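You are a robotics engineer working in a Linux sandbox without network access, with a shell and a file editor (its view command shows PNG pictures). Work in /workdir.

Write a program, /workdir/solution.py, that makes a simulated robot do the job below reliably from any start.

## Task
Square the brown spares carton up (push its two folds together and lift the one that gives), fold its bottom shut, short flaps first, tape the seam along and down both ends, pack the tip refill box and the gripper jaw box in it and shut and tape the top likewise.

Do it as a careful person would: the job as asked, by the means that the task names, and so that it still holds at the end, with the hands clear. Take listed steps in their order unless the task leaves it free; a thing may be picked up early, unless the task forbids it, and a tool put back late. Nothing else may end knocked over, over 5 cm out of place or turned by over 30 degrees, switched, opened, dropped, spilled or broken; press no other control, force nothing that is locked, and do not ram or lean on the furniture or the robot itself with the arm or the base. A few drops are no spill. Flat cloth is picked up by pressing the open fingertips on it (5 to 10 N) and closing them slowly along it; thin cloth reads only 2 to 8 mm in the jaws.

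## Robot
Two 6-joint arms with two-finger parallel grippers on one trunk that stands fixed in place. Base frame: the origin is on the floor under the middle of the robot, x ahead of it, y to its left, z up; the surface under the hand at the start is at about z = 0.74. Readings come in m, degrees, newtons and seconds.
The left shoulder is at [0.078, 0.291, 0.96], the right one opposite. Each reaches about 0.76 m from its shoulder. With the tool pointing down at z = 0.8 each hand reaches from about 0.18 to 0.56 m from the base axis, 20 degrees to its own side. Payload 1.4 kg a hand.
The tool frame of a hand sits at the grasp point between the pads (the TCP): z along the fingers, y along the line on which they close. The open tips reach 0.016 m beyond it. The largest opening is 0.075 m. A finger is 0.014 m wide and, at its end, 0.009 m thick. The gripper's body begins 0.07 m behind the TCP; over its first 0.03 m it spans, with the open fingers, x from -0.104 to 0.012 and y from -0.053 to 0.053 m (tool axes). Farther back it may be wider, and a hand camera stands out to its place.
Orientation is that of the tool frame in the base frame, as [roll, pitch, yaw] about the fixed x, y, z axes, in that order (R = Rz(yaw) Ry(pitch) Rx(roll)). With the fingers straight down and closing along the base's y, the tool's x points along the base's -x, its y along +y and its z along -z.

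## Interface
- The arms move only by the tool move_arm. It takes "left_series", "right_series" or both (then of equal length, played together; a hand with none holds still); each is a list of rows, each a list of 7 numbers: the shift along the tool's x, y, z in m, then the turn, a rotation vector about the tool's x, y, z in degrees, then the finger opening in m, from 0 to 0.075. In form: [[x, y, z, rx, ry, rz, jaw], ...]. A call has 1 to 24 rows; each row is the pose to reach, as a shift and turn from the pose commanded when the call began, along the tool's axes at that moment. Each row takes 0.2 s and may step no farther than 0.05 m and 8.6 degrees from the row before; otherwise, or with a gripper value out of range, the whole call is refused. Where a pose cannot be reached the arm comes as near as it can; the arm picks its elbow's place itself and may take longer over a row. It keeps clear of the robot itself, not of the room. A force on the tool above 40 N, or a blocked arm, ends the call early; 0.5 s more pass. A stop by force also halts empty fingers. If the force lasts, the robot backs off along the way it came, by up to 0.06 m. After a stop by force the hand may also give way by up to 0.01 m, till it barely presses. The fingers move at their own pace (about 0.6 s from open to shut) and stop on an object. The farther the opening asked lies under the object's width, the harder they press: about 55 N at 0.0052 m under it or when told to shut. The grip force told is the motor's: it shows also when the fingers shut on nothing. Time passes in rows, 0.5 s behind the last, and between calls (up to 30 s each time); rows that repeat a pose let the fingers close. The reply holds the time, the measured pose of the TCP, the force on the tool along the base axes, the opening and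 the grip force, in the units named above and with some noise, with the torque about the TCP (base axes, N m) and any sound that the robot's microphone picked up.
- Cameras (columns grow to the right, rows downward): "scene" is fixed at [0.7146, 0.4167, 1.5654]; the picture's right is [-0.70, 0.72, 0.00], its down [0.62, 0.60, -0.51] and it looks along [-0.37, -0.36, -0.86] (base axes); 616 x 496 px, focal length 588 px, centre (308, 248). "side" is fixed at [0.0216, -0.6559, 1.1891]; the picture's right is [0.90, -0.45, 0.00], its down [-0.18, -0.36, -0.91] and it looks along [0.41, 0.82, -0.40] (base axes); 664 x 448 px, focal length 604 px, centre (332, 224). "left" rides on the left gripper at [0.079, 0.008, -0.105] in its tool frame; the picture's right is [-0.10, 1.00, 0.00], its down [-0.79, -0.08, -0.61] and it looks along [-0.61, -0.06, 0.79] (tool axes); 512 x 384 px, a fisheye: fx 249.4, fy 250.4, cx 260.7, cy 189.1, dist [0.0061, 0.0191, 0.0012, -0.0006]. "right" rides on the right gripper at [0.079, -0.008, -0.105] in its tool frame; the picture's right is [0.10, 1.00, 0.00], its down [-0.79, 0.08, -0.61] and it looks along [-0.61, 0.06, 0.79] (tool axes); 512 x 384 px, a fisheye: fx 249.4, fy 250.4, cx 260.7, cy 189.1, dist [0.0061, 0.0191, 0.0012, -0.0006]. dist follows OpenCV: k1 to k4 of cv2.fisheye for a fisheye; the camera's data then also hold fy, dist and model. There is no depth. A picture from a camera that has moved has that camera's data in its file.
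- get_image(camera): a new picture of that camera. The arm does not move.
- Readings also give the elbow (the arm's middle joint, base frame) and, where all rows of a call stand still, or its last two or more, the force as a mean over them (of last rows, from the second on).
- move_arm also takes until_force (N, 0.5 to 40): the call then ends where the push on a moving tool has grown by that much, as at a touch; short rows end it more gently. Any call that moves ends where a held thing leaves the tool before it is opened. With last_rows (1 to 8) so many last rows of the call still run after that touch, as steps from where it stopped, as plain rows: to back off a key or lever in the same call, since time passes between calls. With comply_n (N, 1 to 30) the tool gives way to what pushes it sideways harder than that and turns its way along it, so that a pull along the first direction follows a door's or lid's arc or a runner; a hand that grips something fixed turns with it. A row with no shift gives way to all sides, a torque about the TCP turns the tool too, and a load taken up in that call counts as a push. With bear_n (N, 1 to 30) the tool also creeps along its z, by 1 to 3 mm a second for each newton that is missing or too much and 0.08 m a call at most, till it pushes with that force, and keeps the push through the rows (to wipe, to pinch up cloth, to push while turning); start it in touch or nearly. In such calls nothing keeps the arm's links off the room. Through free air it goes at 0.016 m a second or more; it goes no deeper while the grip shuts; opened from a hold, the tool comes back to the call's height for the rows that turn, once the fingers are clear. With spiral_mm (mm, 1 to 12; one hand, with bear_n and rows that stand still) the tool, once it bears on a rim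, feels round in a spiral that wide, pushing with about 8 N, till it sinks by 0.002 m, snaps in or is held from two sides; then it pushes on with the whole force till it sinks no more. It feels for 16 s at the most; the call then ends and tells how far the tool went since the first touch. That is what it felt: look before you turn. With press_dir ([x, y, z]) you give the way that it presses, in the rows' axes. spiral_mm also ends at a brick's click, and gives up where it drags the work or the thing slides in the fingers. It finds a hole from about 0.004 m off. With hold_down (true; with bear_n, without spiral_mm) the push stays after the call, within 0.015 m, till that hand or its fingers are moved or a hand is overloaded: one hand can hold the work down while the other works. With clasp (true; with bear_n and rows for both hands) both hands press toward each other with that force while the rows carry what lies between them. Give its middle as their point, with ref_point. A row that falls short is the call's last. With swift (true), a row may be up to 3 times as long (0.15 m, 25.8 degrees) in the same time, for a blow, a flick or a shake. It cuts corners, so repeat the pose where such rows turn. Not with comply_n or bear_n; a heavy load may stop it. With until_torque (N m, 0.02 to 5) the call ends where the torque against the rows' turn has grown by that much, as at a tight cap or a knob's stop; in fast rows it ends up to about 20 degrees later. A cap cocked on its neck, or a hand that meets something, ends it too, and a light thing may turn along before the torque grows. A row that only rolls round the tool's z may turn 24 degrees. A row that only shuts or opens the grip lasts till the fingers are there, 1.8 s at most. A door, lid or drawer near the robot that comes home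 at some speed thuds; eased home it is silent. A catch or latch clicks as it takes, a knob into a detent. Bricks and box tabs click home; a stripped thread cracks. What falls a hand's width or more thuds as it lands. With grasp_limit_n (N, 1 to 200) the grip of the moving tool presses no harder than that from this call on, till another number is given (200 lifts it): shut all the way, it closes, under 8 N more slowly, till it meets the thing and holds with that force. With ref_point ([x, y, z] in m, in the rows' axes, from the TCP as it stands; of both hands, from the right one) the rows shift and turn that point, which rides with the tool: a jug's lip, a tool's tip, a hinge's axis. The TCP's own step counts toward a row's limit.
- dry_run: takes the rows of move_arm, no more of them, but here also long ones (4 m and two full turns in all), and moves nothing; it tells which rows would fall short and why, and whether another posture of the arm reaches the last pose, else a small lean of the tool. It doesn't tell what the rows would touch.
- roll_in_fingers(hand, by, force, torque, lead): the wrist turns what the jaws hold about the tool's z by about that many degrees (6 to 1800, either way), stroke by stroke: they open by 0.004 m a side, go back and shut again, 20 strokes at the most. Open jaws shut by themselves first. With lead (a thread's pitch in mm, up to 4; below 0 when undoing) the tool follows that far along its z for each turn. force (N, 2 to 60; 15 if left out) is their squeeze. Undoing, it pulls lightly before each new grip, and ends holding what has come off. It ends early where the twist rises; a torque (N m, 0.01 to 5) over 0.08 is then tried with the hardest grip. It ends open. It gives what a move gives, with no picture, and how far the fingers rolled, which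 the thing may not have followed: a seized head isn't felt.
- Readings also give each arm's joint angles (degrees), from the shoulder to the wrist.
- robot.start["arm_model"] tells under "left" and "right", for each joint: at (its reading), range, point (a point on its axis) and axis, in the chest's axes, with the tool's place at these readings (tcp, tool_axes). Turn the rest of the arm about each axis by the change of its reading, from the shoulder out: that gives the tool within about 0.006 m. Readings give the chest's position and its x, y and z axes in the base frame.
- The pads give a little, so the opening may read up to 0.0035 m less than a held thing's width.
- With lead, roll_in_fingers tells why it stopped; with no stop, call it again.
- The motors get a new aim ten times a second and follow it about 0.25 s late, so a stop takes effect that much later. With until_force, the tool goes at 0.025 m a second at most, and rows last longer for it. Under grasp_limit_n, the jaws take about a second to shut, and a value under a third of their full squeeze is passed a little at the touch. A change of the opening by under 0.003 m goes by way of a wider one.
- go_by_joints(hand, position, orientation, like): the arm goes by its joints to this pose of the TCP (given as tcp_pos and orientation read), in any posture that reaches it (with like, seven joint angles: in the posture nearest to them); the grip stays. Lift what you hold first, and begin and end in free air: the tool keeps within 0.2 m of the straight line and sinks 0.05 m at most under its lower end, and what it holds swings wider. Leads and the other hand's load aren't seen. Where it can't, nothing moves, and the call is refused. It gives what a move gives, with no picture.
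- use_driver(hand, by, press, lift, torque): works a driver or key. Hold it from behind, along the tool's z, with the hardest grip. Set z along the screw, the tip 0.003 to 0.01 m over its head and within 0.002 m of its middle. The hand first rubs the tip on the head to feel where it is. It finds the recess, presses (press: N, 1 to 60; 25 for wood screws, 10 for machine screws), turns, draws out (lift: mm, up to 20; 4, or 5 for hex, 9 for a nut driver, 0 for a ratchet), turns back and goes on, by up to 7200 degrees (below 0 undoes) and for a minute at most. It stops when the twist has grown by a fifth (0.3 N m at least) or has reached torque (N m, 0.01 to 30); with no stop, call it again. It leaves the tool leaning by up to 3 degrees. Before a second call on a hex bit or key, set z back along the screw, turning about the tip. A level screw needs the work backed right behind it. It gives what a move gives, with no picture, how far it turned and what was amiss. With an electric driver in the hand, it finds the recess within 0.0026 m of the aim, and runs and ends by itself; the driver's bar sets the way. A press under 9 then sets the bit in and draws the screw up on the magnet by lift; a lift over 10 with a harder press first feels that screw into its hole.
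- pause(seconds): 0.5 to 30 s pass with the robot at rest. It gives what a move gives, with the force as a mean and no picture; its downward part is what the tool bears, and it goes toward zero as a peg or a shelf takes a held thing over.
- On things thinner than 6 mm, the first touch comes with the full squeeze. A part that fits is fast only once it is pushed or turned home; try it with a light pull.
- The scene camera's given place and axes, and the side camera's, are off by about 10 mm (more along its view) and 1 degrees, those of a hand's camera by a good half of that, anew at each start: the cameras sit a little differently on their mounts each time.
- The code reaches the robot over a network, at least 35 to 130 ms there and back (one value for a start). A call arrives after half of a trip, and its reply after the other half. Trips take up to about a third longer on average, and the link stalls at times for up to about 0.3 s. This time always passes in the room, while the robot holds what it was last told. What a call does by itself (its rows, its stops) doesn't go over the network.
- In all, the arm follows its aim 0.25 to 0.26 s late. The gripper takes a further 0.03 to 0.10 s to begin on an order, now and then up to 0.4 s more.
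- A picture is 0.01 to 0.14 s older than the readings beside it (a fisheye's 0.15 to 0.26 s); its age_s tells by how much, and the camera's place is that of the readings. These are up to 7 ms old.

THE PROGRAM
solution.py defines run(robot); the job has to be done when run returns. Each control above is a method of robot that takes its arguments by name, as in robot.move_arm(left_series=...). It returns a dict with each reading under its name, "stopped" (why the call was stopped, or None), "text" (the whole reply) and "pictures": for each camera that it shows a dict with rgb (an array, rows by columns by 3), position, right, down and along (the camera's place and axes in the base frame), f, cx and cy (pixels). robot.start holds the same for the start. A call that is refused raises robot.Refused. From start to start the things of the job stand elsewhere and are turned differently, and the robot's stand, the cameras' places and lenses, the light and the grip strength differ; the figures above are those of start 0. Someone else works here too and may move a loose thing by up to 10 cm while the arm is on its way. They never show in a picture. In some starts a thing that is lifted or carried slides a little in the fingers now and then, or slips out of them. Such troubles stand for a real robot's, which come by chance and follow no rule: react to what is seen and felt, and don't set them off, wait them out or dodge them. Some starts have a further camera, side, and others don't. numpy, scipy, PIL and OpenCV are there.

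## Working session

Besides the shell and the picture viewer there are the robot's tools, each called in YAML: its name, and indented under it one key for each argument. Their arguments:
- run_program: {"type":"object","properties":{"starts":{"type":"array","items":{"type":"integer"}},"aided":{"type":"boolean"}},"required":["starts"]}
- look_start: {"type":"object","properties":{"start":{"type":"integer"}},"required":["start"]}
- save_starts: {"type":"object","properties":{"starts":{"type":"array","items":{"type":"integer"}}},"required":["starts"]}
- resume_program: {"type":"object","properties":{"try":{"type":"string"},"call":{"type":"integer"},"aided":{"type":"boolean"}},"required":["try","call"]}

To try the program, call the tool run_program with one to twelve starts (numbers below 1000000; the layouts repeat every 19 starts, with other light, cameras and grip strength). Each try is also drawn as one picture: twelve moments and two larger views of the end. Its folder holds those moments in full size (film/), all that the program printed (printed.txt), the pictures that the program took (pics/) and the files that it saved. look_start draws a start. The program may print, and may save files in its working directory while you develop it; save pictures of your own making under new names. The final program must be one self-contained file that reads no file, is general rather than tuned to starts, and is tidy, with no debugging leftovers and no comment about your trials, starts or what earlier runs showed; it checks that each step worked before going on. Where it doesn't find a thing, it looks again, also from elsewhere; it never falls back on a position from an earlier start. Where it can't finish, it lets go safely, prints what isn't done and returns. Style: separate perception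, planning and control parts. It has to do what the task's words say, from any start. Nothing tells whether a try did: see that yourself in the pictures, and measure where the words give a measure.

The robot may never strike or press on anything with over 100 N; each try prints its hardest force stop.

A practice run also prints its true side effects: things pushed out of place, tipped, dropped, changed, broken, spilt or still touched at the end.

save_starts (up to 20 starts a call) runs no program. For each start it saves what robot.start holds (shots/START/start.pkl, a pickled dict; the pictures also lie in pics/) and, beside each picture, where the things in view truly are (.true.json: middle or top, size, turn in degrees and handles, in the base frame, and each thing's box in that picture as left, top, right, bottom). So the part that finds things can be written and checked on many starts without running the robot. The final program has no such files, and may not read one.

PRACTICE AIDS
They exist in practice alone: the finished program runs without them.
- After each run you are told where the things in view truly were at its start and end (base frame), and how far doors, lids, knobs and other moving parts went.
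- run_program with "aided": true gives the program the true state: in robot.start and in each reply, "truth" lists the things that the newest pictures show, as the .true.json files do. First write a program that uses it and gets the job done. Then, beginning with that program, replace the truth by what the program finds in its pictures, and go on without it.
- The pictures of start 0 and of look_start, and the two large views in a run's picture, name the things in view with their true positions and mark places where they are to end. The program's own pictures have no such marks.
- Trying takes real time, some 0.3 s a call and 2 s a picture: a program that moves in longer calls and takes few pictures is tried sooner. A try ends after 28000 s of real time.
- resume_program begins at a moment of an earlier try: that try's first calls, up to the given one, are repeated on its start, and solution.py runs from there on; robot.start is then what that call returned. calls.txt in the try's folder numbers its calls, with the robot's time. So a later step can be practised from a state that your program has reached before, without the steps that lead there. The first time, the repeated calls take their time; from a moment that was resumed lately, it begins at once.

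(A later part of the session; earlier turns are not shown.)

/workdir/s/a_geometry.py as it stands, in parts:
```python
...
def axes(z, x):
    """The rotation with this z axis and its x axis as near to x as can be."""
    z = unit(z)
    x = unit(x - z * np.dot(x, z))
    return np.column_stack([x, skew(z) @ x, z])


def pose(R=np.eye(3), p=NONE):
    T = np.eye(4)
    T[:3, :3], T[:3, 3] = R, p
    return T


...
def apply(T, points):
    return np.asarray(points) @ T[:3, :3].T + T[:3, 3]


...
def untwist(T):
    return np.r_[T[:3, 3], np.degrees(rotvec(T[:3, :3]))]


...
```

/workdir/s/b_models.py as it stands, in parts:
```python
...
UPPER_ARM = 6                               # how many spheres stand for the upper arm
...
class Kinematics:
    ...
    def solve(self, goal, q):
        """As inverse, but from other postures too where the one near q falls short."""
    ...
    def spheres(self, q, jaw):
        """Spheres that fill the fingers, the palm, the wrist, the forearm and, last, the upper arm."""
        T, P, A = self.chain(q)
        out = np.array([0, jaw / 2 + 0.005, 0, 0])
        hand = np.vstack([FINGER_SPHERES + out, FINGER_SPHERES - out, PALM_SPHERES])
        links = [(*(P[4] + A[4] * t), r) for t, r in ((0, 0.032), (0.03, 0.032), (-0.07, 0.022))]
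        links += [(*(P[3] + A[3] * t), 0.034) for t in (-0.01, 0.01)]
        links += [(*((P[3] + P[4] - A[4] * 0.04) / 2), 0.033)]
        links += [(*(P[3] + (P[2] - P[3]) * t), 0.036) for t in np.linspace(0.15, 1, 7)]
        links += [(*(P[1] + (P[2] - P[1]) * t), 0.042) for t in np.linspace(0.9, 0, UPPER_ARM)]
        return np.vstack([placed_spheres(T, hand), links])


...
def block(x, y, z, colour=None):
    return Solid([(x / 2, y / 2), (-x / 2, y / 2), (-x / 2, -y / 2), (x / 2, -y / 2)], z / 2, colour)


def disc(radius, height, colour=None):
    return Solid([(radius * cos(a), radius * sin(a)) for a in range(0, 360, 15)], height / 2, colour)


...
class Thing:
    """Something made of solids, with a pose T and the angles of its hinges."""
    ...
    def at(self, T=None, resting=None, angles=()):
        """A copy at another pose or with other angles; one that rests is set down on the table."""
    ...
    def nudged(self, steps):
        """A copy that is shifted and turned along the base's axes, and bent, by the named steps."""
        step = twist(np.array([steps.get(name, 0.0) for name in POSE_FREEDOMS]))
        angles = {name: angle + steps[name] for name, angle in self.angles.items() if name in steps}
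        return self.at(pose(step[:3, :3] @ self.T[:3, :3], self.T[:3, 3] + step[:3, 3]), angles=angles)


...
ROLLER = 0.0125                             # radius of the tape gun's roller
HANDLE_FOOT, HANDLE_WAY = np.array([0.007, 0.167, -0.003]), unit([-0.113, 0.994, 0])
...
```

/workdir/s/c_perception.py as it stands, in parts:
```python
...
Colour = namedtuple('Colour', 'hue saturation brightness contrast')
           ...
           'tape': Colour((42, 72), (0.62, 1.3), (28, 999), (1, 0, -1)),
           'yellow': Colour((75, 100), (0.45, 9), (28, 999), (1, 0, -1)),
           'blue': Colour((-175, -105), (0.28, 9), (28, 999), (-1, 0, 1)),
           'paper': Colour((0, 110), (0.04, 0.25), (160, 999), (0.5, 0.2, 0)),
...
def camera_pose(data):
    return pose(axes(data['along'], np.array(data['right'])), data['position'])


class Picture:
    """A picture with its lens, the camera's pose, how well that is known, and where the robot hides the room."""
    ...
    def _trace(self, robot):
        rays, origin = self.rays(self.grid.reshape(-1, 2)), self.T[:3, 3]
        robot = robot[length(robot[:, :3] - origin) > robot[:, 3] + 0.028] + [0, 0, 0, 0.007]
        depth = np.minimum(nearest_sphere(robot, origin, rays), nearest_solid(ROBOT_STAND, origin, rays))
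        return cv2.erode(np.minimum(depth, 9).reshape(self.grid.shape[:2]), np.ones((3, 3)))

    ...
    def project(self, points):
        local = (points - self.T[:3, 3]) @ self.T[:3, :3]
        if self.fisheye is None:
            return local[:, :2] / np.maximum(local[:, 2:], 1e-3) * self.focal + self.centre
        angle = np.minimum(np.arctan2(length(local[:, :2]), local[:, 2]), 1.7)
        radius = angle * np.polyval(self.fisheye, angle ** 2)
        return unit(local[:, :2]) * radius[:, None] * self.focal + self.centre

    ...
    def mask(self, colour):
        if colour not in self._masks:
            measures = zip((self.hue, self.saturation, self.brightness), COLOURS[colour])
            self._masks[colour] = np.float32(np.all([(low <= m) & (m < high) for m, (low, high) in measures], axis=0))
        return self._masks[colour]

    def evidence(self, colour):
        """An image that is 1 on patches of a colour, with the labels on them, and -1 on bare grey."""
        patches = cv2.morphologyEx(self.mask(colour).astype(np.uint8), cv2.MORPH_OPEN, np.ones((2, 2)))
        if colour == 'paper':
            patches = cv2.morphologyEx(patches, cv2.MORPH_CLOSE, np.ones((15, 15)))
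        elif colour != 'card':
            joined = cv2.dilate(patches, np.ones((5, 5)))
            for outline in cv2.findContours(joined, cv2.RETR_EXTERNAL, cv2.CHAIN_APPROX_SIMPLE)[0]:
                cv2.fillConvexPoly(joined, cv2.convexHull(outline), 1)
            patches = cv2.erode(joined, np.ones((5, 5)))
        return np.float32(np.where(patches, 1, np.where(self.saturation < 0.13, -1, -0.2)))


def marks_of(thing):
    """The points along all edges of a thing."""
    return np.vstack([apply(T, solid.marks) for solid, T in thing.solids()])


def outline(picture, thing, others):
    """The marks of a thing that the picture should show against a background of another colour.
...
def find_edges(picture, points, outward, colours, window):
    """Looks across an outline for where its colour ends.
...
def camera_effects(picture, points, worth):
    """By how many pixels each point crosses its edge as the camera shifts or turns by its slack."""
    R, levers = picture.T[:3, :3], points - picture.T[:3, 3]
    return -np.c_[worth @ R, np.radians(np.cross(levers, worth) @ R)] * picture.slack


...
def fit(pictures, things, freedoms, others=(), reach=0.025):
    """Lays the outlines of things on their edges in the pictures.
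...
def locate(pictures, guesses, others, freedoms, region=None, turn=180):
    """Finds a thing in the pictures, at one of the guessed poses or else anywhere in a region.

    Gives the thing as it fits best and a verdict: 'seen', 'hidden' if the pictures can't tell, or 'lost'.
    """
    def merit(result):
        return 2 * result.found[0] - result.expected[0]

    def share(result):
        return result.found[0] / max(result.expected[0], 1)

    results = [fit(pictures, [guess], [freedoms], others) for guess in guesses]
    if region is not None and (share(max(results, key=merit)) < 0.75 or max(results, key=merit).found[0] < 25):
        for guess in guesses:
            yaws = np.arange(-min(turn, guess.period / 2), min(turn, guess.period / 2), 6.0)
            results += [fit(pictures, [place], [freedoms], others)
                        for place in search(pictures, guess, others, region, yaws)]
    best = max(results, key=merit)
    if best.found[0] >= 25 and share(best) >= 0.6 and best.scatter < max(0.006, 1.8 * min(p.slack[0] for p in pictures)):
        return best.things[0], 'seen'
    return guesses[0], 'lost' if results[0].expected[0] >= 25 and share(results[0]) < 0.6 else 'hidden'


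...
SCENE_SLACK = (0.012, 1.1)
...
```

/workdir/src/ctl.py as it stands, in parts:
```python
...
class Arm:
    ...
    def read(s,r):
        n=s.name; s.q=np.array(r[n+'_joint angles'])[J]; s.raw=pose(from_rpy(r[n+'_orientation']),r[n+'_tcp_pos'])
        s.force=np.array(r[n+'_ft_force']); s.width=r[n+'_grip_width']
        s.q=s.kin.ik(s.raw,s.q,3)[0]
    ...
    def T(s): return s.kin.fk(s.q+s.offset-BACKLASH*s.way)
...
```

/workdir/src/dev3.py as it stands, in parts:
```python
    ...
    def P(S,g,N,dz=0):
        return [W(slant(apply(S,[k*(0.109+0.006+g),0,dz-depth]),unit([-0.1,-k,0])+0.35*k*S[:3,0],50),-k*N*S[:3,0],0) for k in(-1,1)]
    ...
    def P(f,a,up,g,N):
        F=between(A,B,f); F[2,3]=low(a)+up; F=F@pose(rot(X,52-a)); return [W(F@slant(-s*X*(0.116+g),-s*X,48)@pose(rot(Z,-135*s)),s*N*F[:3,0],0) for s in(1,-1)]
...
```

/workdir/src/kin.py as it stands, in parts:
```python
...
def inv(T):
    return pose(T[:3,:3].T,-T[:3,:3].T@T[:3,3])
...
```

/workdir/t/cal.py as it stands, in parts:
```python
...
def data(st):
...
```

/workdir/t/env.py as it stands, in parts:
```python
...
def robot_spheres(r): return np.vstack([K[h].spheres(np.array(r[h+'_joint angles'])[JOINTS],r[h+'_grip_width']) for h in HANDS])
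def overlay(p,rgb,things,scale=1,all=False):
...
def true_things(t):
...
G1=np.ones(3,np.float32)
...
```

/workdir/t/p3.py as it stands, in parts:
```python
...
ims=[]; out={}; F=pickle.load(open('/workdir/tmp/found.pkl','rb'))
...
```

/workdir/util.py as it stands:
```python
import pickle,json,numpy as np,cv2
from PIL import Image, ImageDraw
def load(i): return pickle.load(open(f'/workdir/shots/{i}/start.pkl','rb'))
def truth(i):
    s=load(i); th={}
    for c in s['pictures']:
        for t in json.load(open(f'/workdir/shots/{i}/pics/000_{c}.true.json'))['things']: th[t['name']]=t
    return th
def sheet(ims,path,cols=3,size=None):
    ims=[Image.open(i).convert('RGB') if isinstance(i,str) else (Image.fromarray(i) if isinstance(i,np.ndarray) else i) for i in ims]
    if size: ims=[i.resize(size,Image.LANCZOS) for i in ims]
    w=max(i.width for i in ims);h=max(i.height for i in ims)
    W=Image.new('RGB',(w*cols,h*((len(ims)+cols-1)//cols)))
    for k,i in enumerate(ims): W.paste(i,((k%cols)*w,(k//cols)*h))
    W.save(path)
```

View /workdir/tmp/a.png

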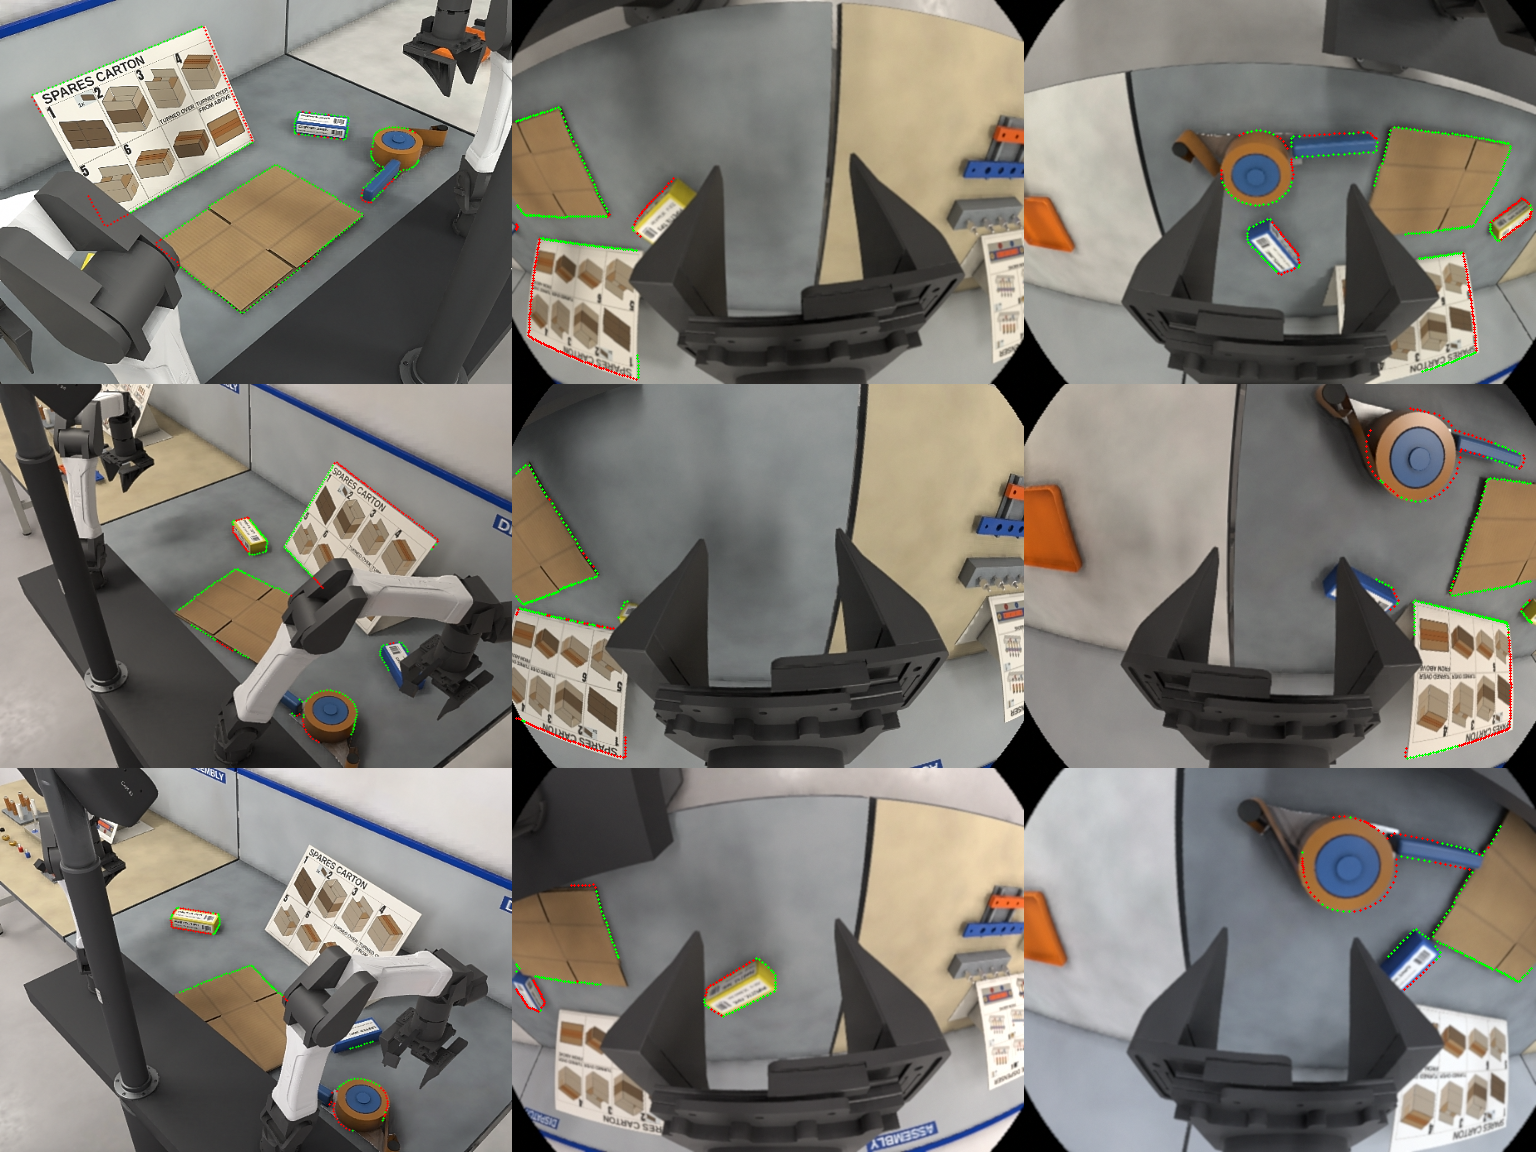

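```bash
cd /workdir && python3 - <<'E'
s=open('s/c_perception.py').read()
s=s.replace("Colour((75, 100), (0.45, 9)","Colour((74, 105), (0.2, 9)").replace("Colour((-175, -105), (0.28, 9)","Colour((-175, -100), (0.18, 9)")
s=s.replace("robot[:, 3] + 0.028] + [0, 0, 0, 0.007]","robot[:, 3] + 0.028] * [1, 1, 1, 1.2] + [0, 0, 0, 0.005]")
s=s.replace("np.where(self.saturation < 0.13, -1, -0.2)","np.where((self.saturation < 0.13) & (self.brightness < 165), -1, -0.1)")
s=s.replace("        patches = cv2.morphologyEx(self.mask(colour).astype(np.uint8), cv2.MORPH_OPEN, np.ones((2, 2)))\n","        patches = self.mask(colour).astype(np.uint8)\n")
s=s.replace("joined = cv2.dilate(patches, np.ones((5, 5)))","joined = cv2.dilate(cv2.medianBlur(patches, 3), np.ones((7, 7)))").replace("cv2.erode(joined, np.ones((5, 5)))","cv2.erode(joined, np.ones((7, 7)))")
open('s/c_perception.py','w').write(s)
s=open('s/b_models.py').read()
s=s.replace("links += [(*(P[1] + (P[2] - P[1]) * t), 0.042) for t in np.linspace(0.9, 0, UPPER_ARM)]","links += [(*P[2], 0.06)] + [(*(P[1] + (P[2] - P[1]) * t), 0.045) for t in np.linspace(0.8, 0, UPPER_ARM - 1)]")
open('s/b_models.py','w').write(s)
E
cat > t/g2.py <<'E'
exec(open('/workdir/t/env.py').read())
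np.set_printoptions(precision=4)
def mk(x):
    return Thing('tape gun',[(disc(x[0],x[1],'tape'),pose(p=[0.044,0.113,0])),(block(x[2],x[3],x[4],'blue'),pose(axes(Z,HANDLE_WAY),[x[5],x[6],x[7]])),(block(0.044,0.09,0.058),pose(p=[0.008,0.03,0])),(block(0.05,0.03,0.05),pose(p=[0.03,0.06,0])),(block(0.03,0.03,0.05),pose(p=[0.005,0.155,0]))])
x=np.array([0.054,0.05,0.13,0.021,0.032,-0.0002,0.2306,-0.003]); V=[]
for i in range(19):
    s=load(i); TT=true_things(truth(i)); R=robot_spheres(s)
    if 'tape gun' not in TT or 'carton' not in TT: continue
    for c in('scene','right'):
        p=Picture(s['pictures'][c],camera_pose(s['pictures'][c]),SCENE_SLACK if c=='scene' else (0.008,1.5),R,G1); V.append((i,c,p,TT))
for it in range(3):
    H=np.eye(8)*1e4; b=np.zeros(8); E=[]; ims=[]
    for i,c,p0,TT in V:
        g=mk(x).at(TT['tape gun'].T); r=fit([p0],[g,TT['carton']],[{'x':.02,'y':.02,'yaw':5},{}],[],0.04)
        if r.found[0]<45 or r.found[1]<30: continue
        p=copy.copy(p0); p.T=r.cameras[0]; g=r.things[0]; n,o,col=outline(p,g,[TT['carton']]); M=marks_of(g); m,worth=find_edges(p,M[n],o,col,4); ok=np.isfinite(m)
        def dm(v):
            h=mk(x+1e-6*v).at(g.T,resting=False); return ((marks_of(h)-M)[n]*worth).sum(1)/1e-6
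        B=np.stack([dm(v) for v in np.eye(8)],1)[ok]; A=np.stack([((marks_of(g.nudged({k:1e-4*f}))-M)[n]*worth).sum(1)/1e-4 for k,f in(('x',.02),('y',.02),('yaw',5))],1)[ok]; A=np.c_[A,camera_effects(p,M[n],worth)[ok]*0.3]
        Wm=np.linalg.inv(np.diag(0.5+m[ok]**2)+A@A.T); H+=B.T@Wm@B; b+=B.T@Wm@m[ok]; E.append(np.r_[untwist(inv(TT['tape gun'].T)@g.T)[[0,1,5]]*[1e3,1e3,1],r.found[0]/r.expected[0]])
        if c=='right' and r.found[0]>70:
            im=overlay(p,p.data['rgb'],[g],3); cc=(p.project(apply(g.T,[[0,.13,0]]))[0]*3).astype(int)
            for q in p.project(apply(g.T,[[ROLLER*cos(a),ROLLER*sin(a),0.025] for a in range(0,360,30)]+[[0.027,0.014,0.025]])): cv2.circle(im,tuple(np.round((q+.5)*3-.5).astype(int)),1,(0,255,255),-1)
            ims.append(Image.fromarray(im).crop((cc[0]-370,cc[1]-180,cc[0]+370,cc[1]+180)))
    x=x+np.linalg.solve(H,b); print(x,len(E),np.median(E,0))
sheet(ims[:4],'/workdir/tmp/a.png',2)
E
python3 t/g2.py; python3 t/p3.py | cut -d'|' -f1,2,4,5
```

```text
[ 0.054   0.0496  0.1308  0.0201  0.0284  0.0021  0.2325 -0.0024] 21 [ 0.5555 -5.7215  0.2487  0.8696]
[ 0.054   0.0494  0.131   0.0195  0.0283  0.0028  0.2329 -0.002 ] 26 [ 3.1954 -6.0106  1.0053  0.8906]
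[ 0.054   0.0494  0.131   0.0192  0.0287  0.0032  0.233  -0.0019] 26 [ 4.1025 -6.0566  1.3613  0.8974]
0 | s 188/212 s3 7,3,-0 | s 133/144 s4 -1,3,0 | s 98/110 s5 1,-2,0
1 | s 224/239 s4 [0.74 0.11 -89] | h 0/0 s99  | h 0/0 s99 
2 | s 369/374 s3 [0.72 -0.12 -90] | h 0/0 s99  | s 84/108 s6 -2,4,-1
3 | s 316/353 s3 [0.72 0.18 -90] | s 90/90 s5 -2,6,0 | h 0/0 s99 
4 | s 346/358 s3 [0.69 0.02 -99] | h 0/0 s99  | h 0/0 s99 
5 | s 279/281 s3 [0.70 -0.10 -82] | s 124/125 s4 3,2,0 | s 58/86 s5 8,1,-0
6 | h 0/0 s99  | h 0/0 s99  | s 46/58 s6 -3,-3,1
7 | s 284/308 s3 -2,5,0 | s 110/110 s4 -1,-1,1 | s 67/81 s5 -0,-0,0
8 | h 0/0 s99  | s 107/147 s5 1,4,0 | h 0/0 s99 
9 | s 235/244 s4 [0.70 0.00 -93] | s 127/127 s4 -1,-0,-0 | s 89/114 s5 0,-3,-1
10 | h 0/0 s99  | s 101/117 s4 -1,0,0 | s 112/148 s5 -3,6,0
11 | s 326/328 s3 [0.72 -0.04 -93] | s 102/102 s6 -1,3,1 | s 85/118 s5 0,-2,-0
12 | s 347/380 s3 [0.69 0.02 -93] | h 0/0 s99  | s 81/117 s4 -1,-3,-0
13 | s 307/311 s3 3,-2,-1 | s 83/91 s4 -1,-2,0 | s 123/129 s4 -0,-2,0
14 | s 247/278 s3 -1,-4,-1 | s 81/81 s4 -2,-1,-0 | s 64/104 s5 1,-3,-0
15 | s 386/420 s3 [0.68 -0.03 -91] | h 0/0 s99  | h 0/0 s99 
16 | s 334/358 s4 [0.75 -0.01 -108] | s 61/78 s5 -3,3,-0 | h 0/0 s99 
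17 | s 285/304 s3 2,5,-0 | s 105/112 s4 1,1,1 | s 69/102 s5 7,-0,0
18 | s 258/275 s3 [0.65 -0.01 -99] | s 121/127 s4 1,1,-0 | s 101/132 s5 -1,0,0Traceback (most recent call last):
  File "/workdir/t/g2.py", line 26, in <module>
    sheet(ims[:4],'/workdir/tmp/a.png',2)
    ~~~~~^^^^^^^^^^^^^^^^^^^^^^^^^^^^^^^^
  File "/workdir/util.py", line 12, in sheet
    w=max(i.width for i in ims);h=max(i.height for i in ims)
ValueError: max() iterable argument is empty
```

View /workdir/tmp/a.png

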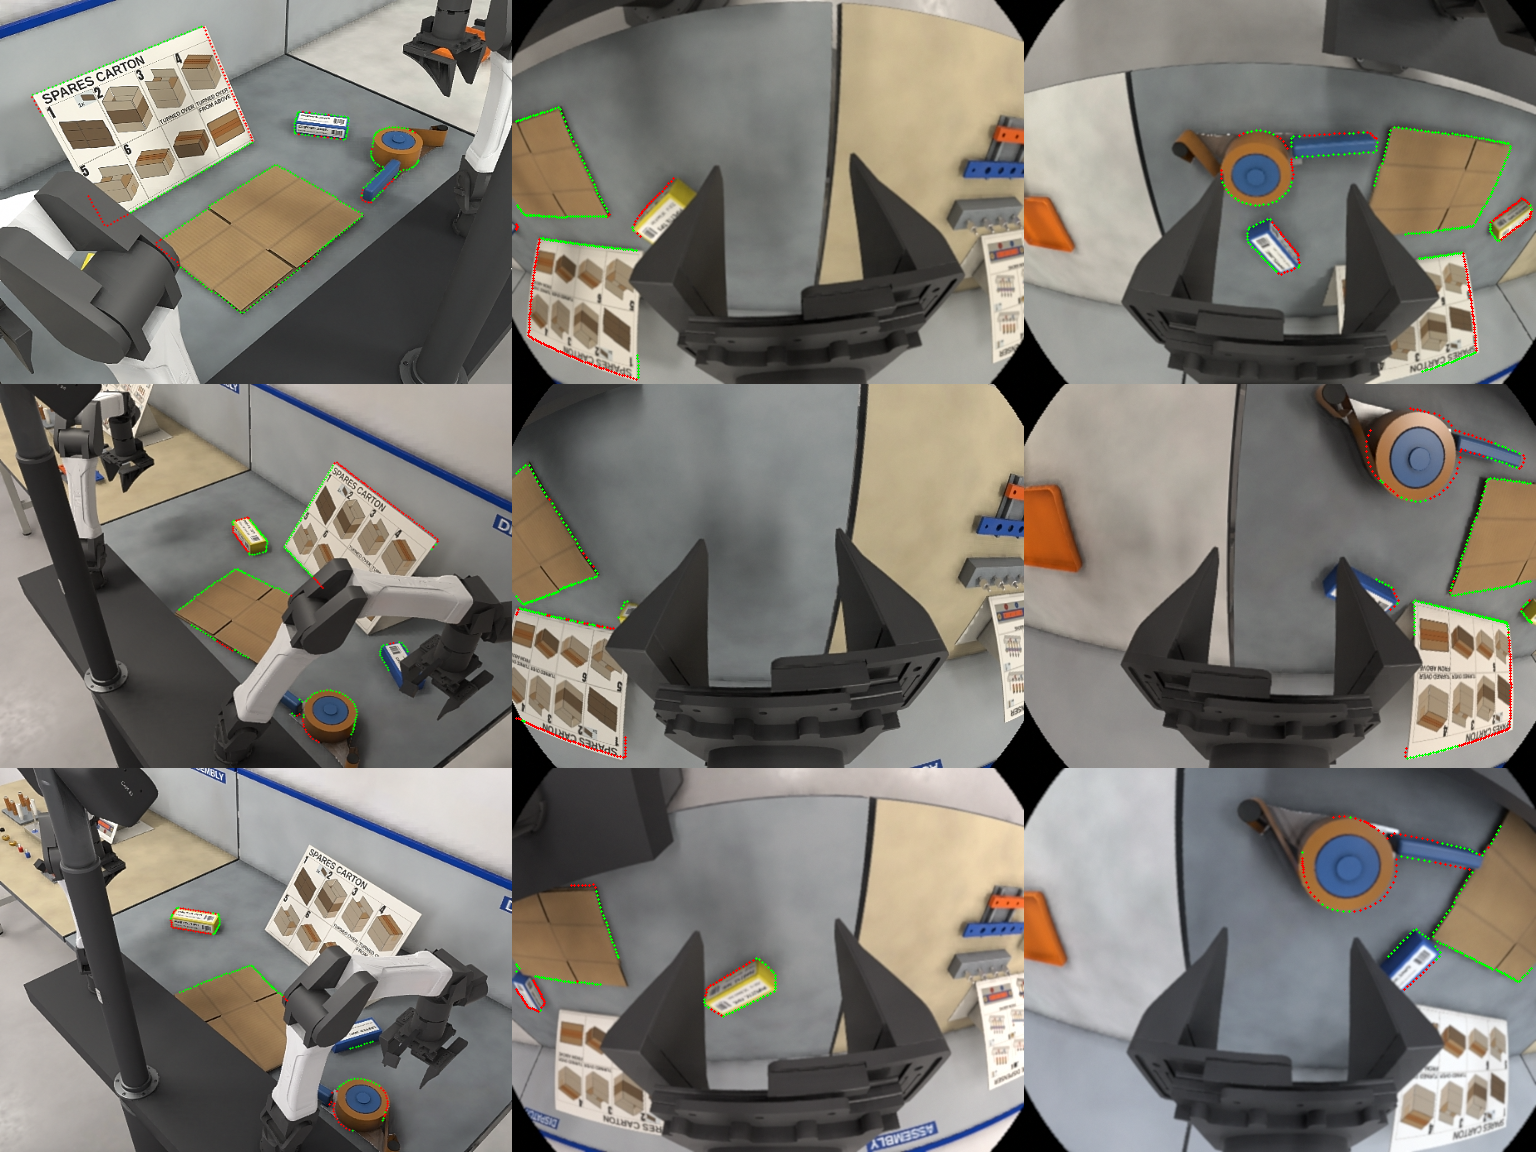

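```bash
cd /workdir && sed -i 's/best.scatter < max(0.006, 1.8/best.scatter < max(0.009, 2/' s/c_perception.py && sed -i "s/p.slack=np.repeat(\[0.002,0.5\],3)/p.slack=np.repeat([0.002,0.15] if p.fisheye is None else [0.004,0.8],3)/" t/p3.py && sed -i "s/r.found\[0\]>70/r.found[0]>48/" t/g2.py && python3 t/g2.py | tail -1;  python3 t/p3.py | cut -d'|' -f2,3,4,5 | sed 's/ s[0-9]* / /g'
```

```text
[ 0.054   0.0494  0.131   0.0192  0.0287  0.0032  0.233  -0.0019] 26 [ 4.1025 -6.0566  1.3613  0.8974]
 186/211 3,1,-0 | 158/192 1,-7,1 | 133/144 -1,2,0 | 98/110 0,-1,0
 224/239 [0.74 0.11 -89] | 140/163 1,-11,0 | 79/79 -0,0,-0 | h 0/0 
 364/374 [0.72 -0.13 -90] | 140/166 4,-10,0 | h 0/0  | 85/108 -3,5,-1
 315/354 [0.72 0.19 -90] | 57/78 -5,-1,-0 | 90/90 -0,5,0 | h 0/0 
 351/358 [0.68 0.02 -99] | 82/129 3,-0,1 | 56/74 2,2,-0 | 28/28 0,0,-1
 280/283 [0.69 -0.09 -81] | 128/166 [0.25 -0.58 -0] | 125/126 2,3,0 | 58/86 3,-0,-0
 h 0/0  | 82/125 2,-1,0 | 85/87 -2,1,-1 | 43/60 -5,-4,1
 279/307 -0,5,1 | h 0/0  | 110/110 -1,-1,1 | 68/81 -0,-1,0
 h 0/0  | 127/148 3,-26,1 | 108/149 1,3,0 | h 0/0 
 233/242 [0.70 0.01 -93] | 125/162 -1,-13,1 | 127/127 -0,-0,-0 | 90/114 -0,-3,-1
 h 0/0  | 201/236 1,-10,0 | 101/117 -0,0,0 | 112/148 -1,5,-0
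 327/329 [0.72 -0.04 -93] | 65/91 -1,-6,-0 | 102/102 0,3,1 | 85/118 1,-1,-0
 351/383 [0.69 0.02 -93] | 113/153 1,-1,-0 | 79/79 -5,2,-0 | 82/117 -2,-2,-0
 307/311 -0,1,-0 | 75/108 -2,-5,-1 | 83/91 0,0,1 | 122/128 -0,-1,0
 244/273 -4,-2,-1 | 66/90 -0,-14,-0 | 81/81 -1,-0,-0 | 64/104 1,-1,-0
 386/420 [0.68 -0.03 -91] | 147/173 -2,-6,0 | 64/95 1,0,-0 | 67/80 -0,-2,0
 330/358 [0.75 -0.01 -108] | 127/146 0,-10,0 | 62/79 -1,3,0 | h 0/0 
 284/303 -2,8,0 | 123/175 2,-6,0 | 105/112 0,1,1 | 72/105 4,-3,0
 269/281 [0.65 -0.00 -99] | h 0/0  | 121/127 1,-0,-0 | 102/132 -0,-1,0
```

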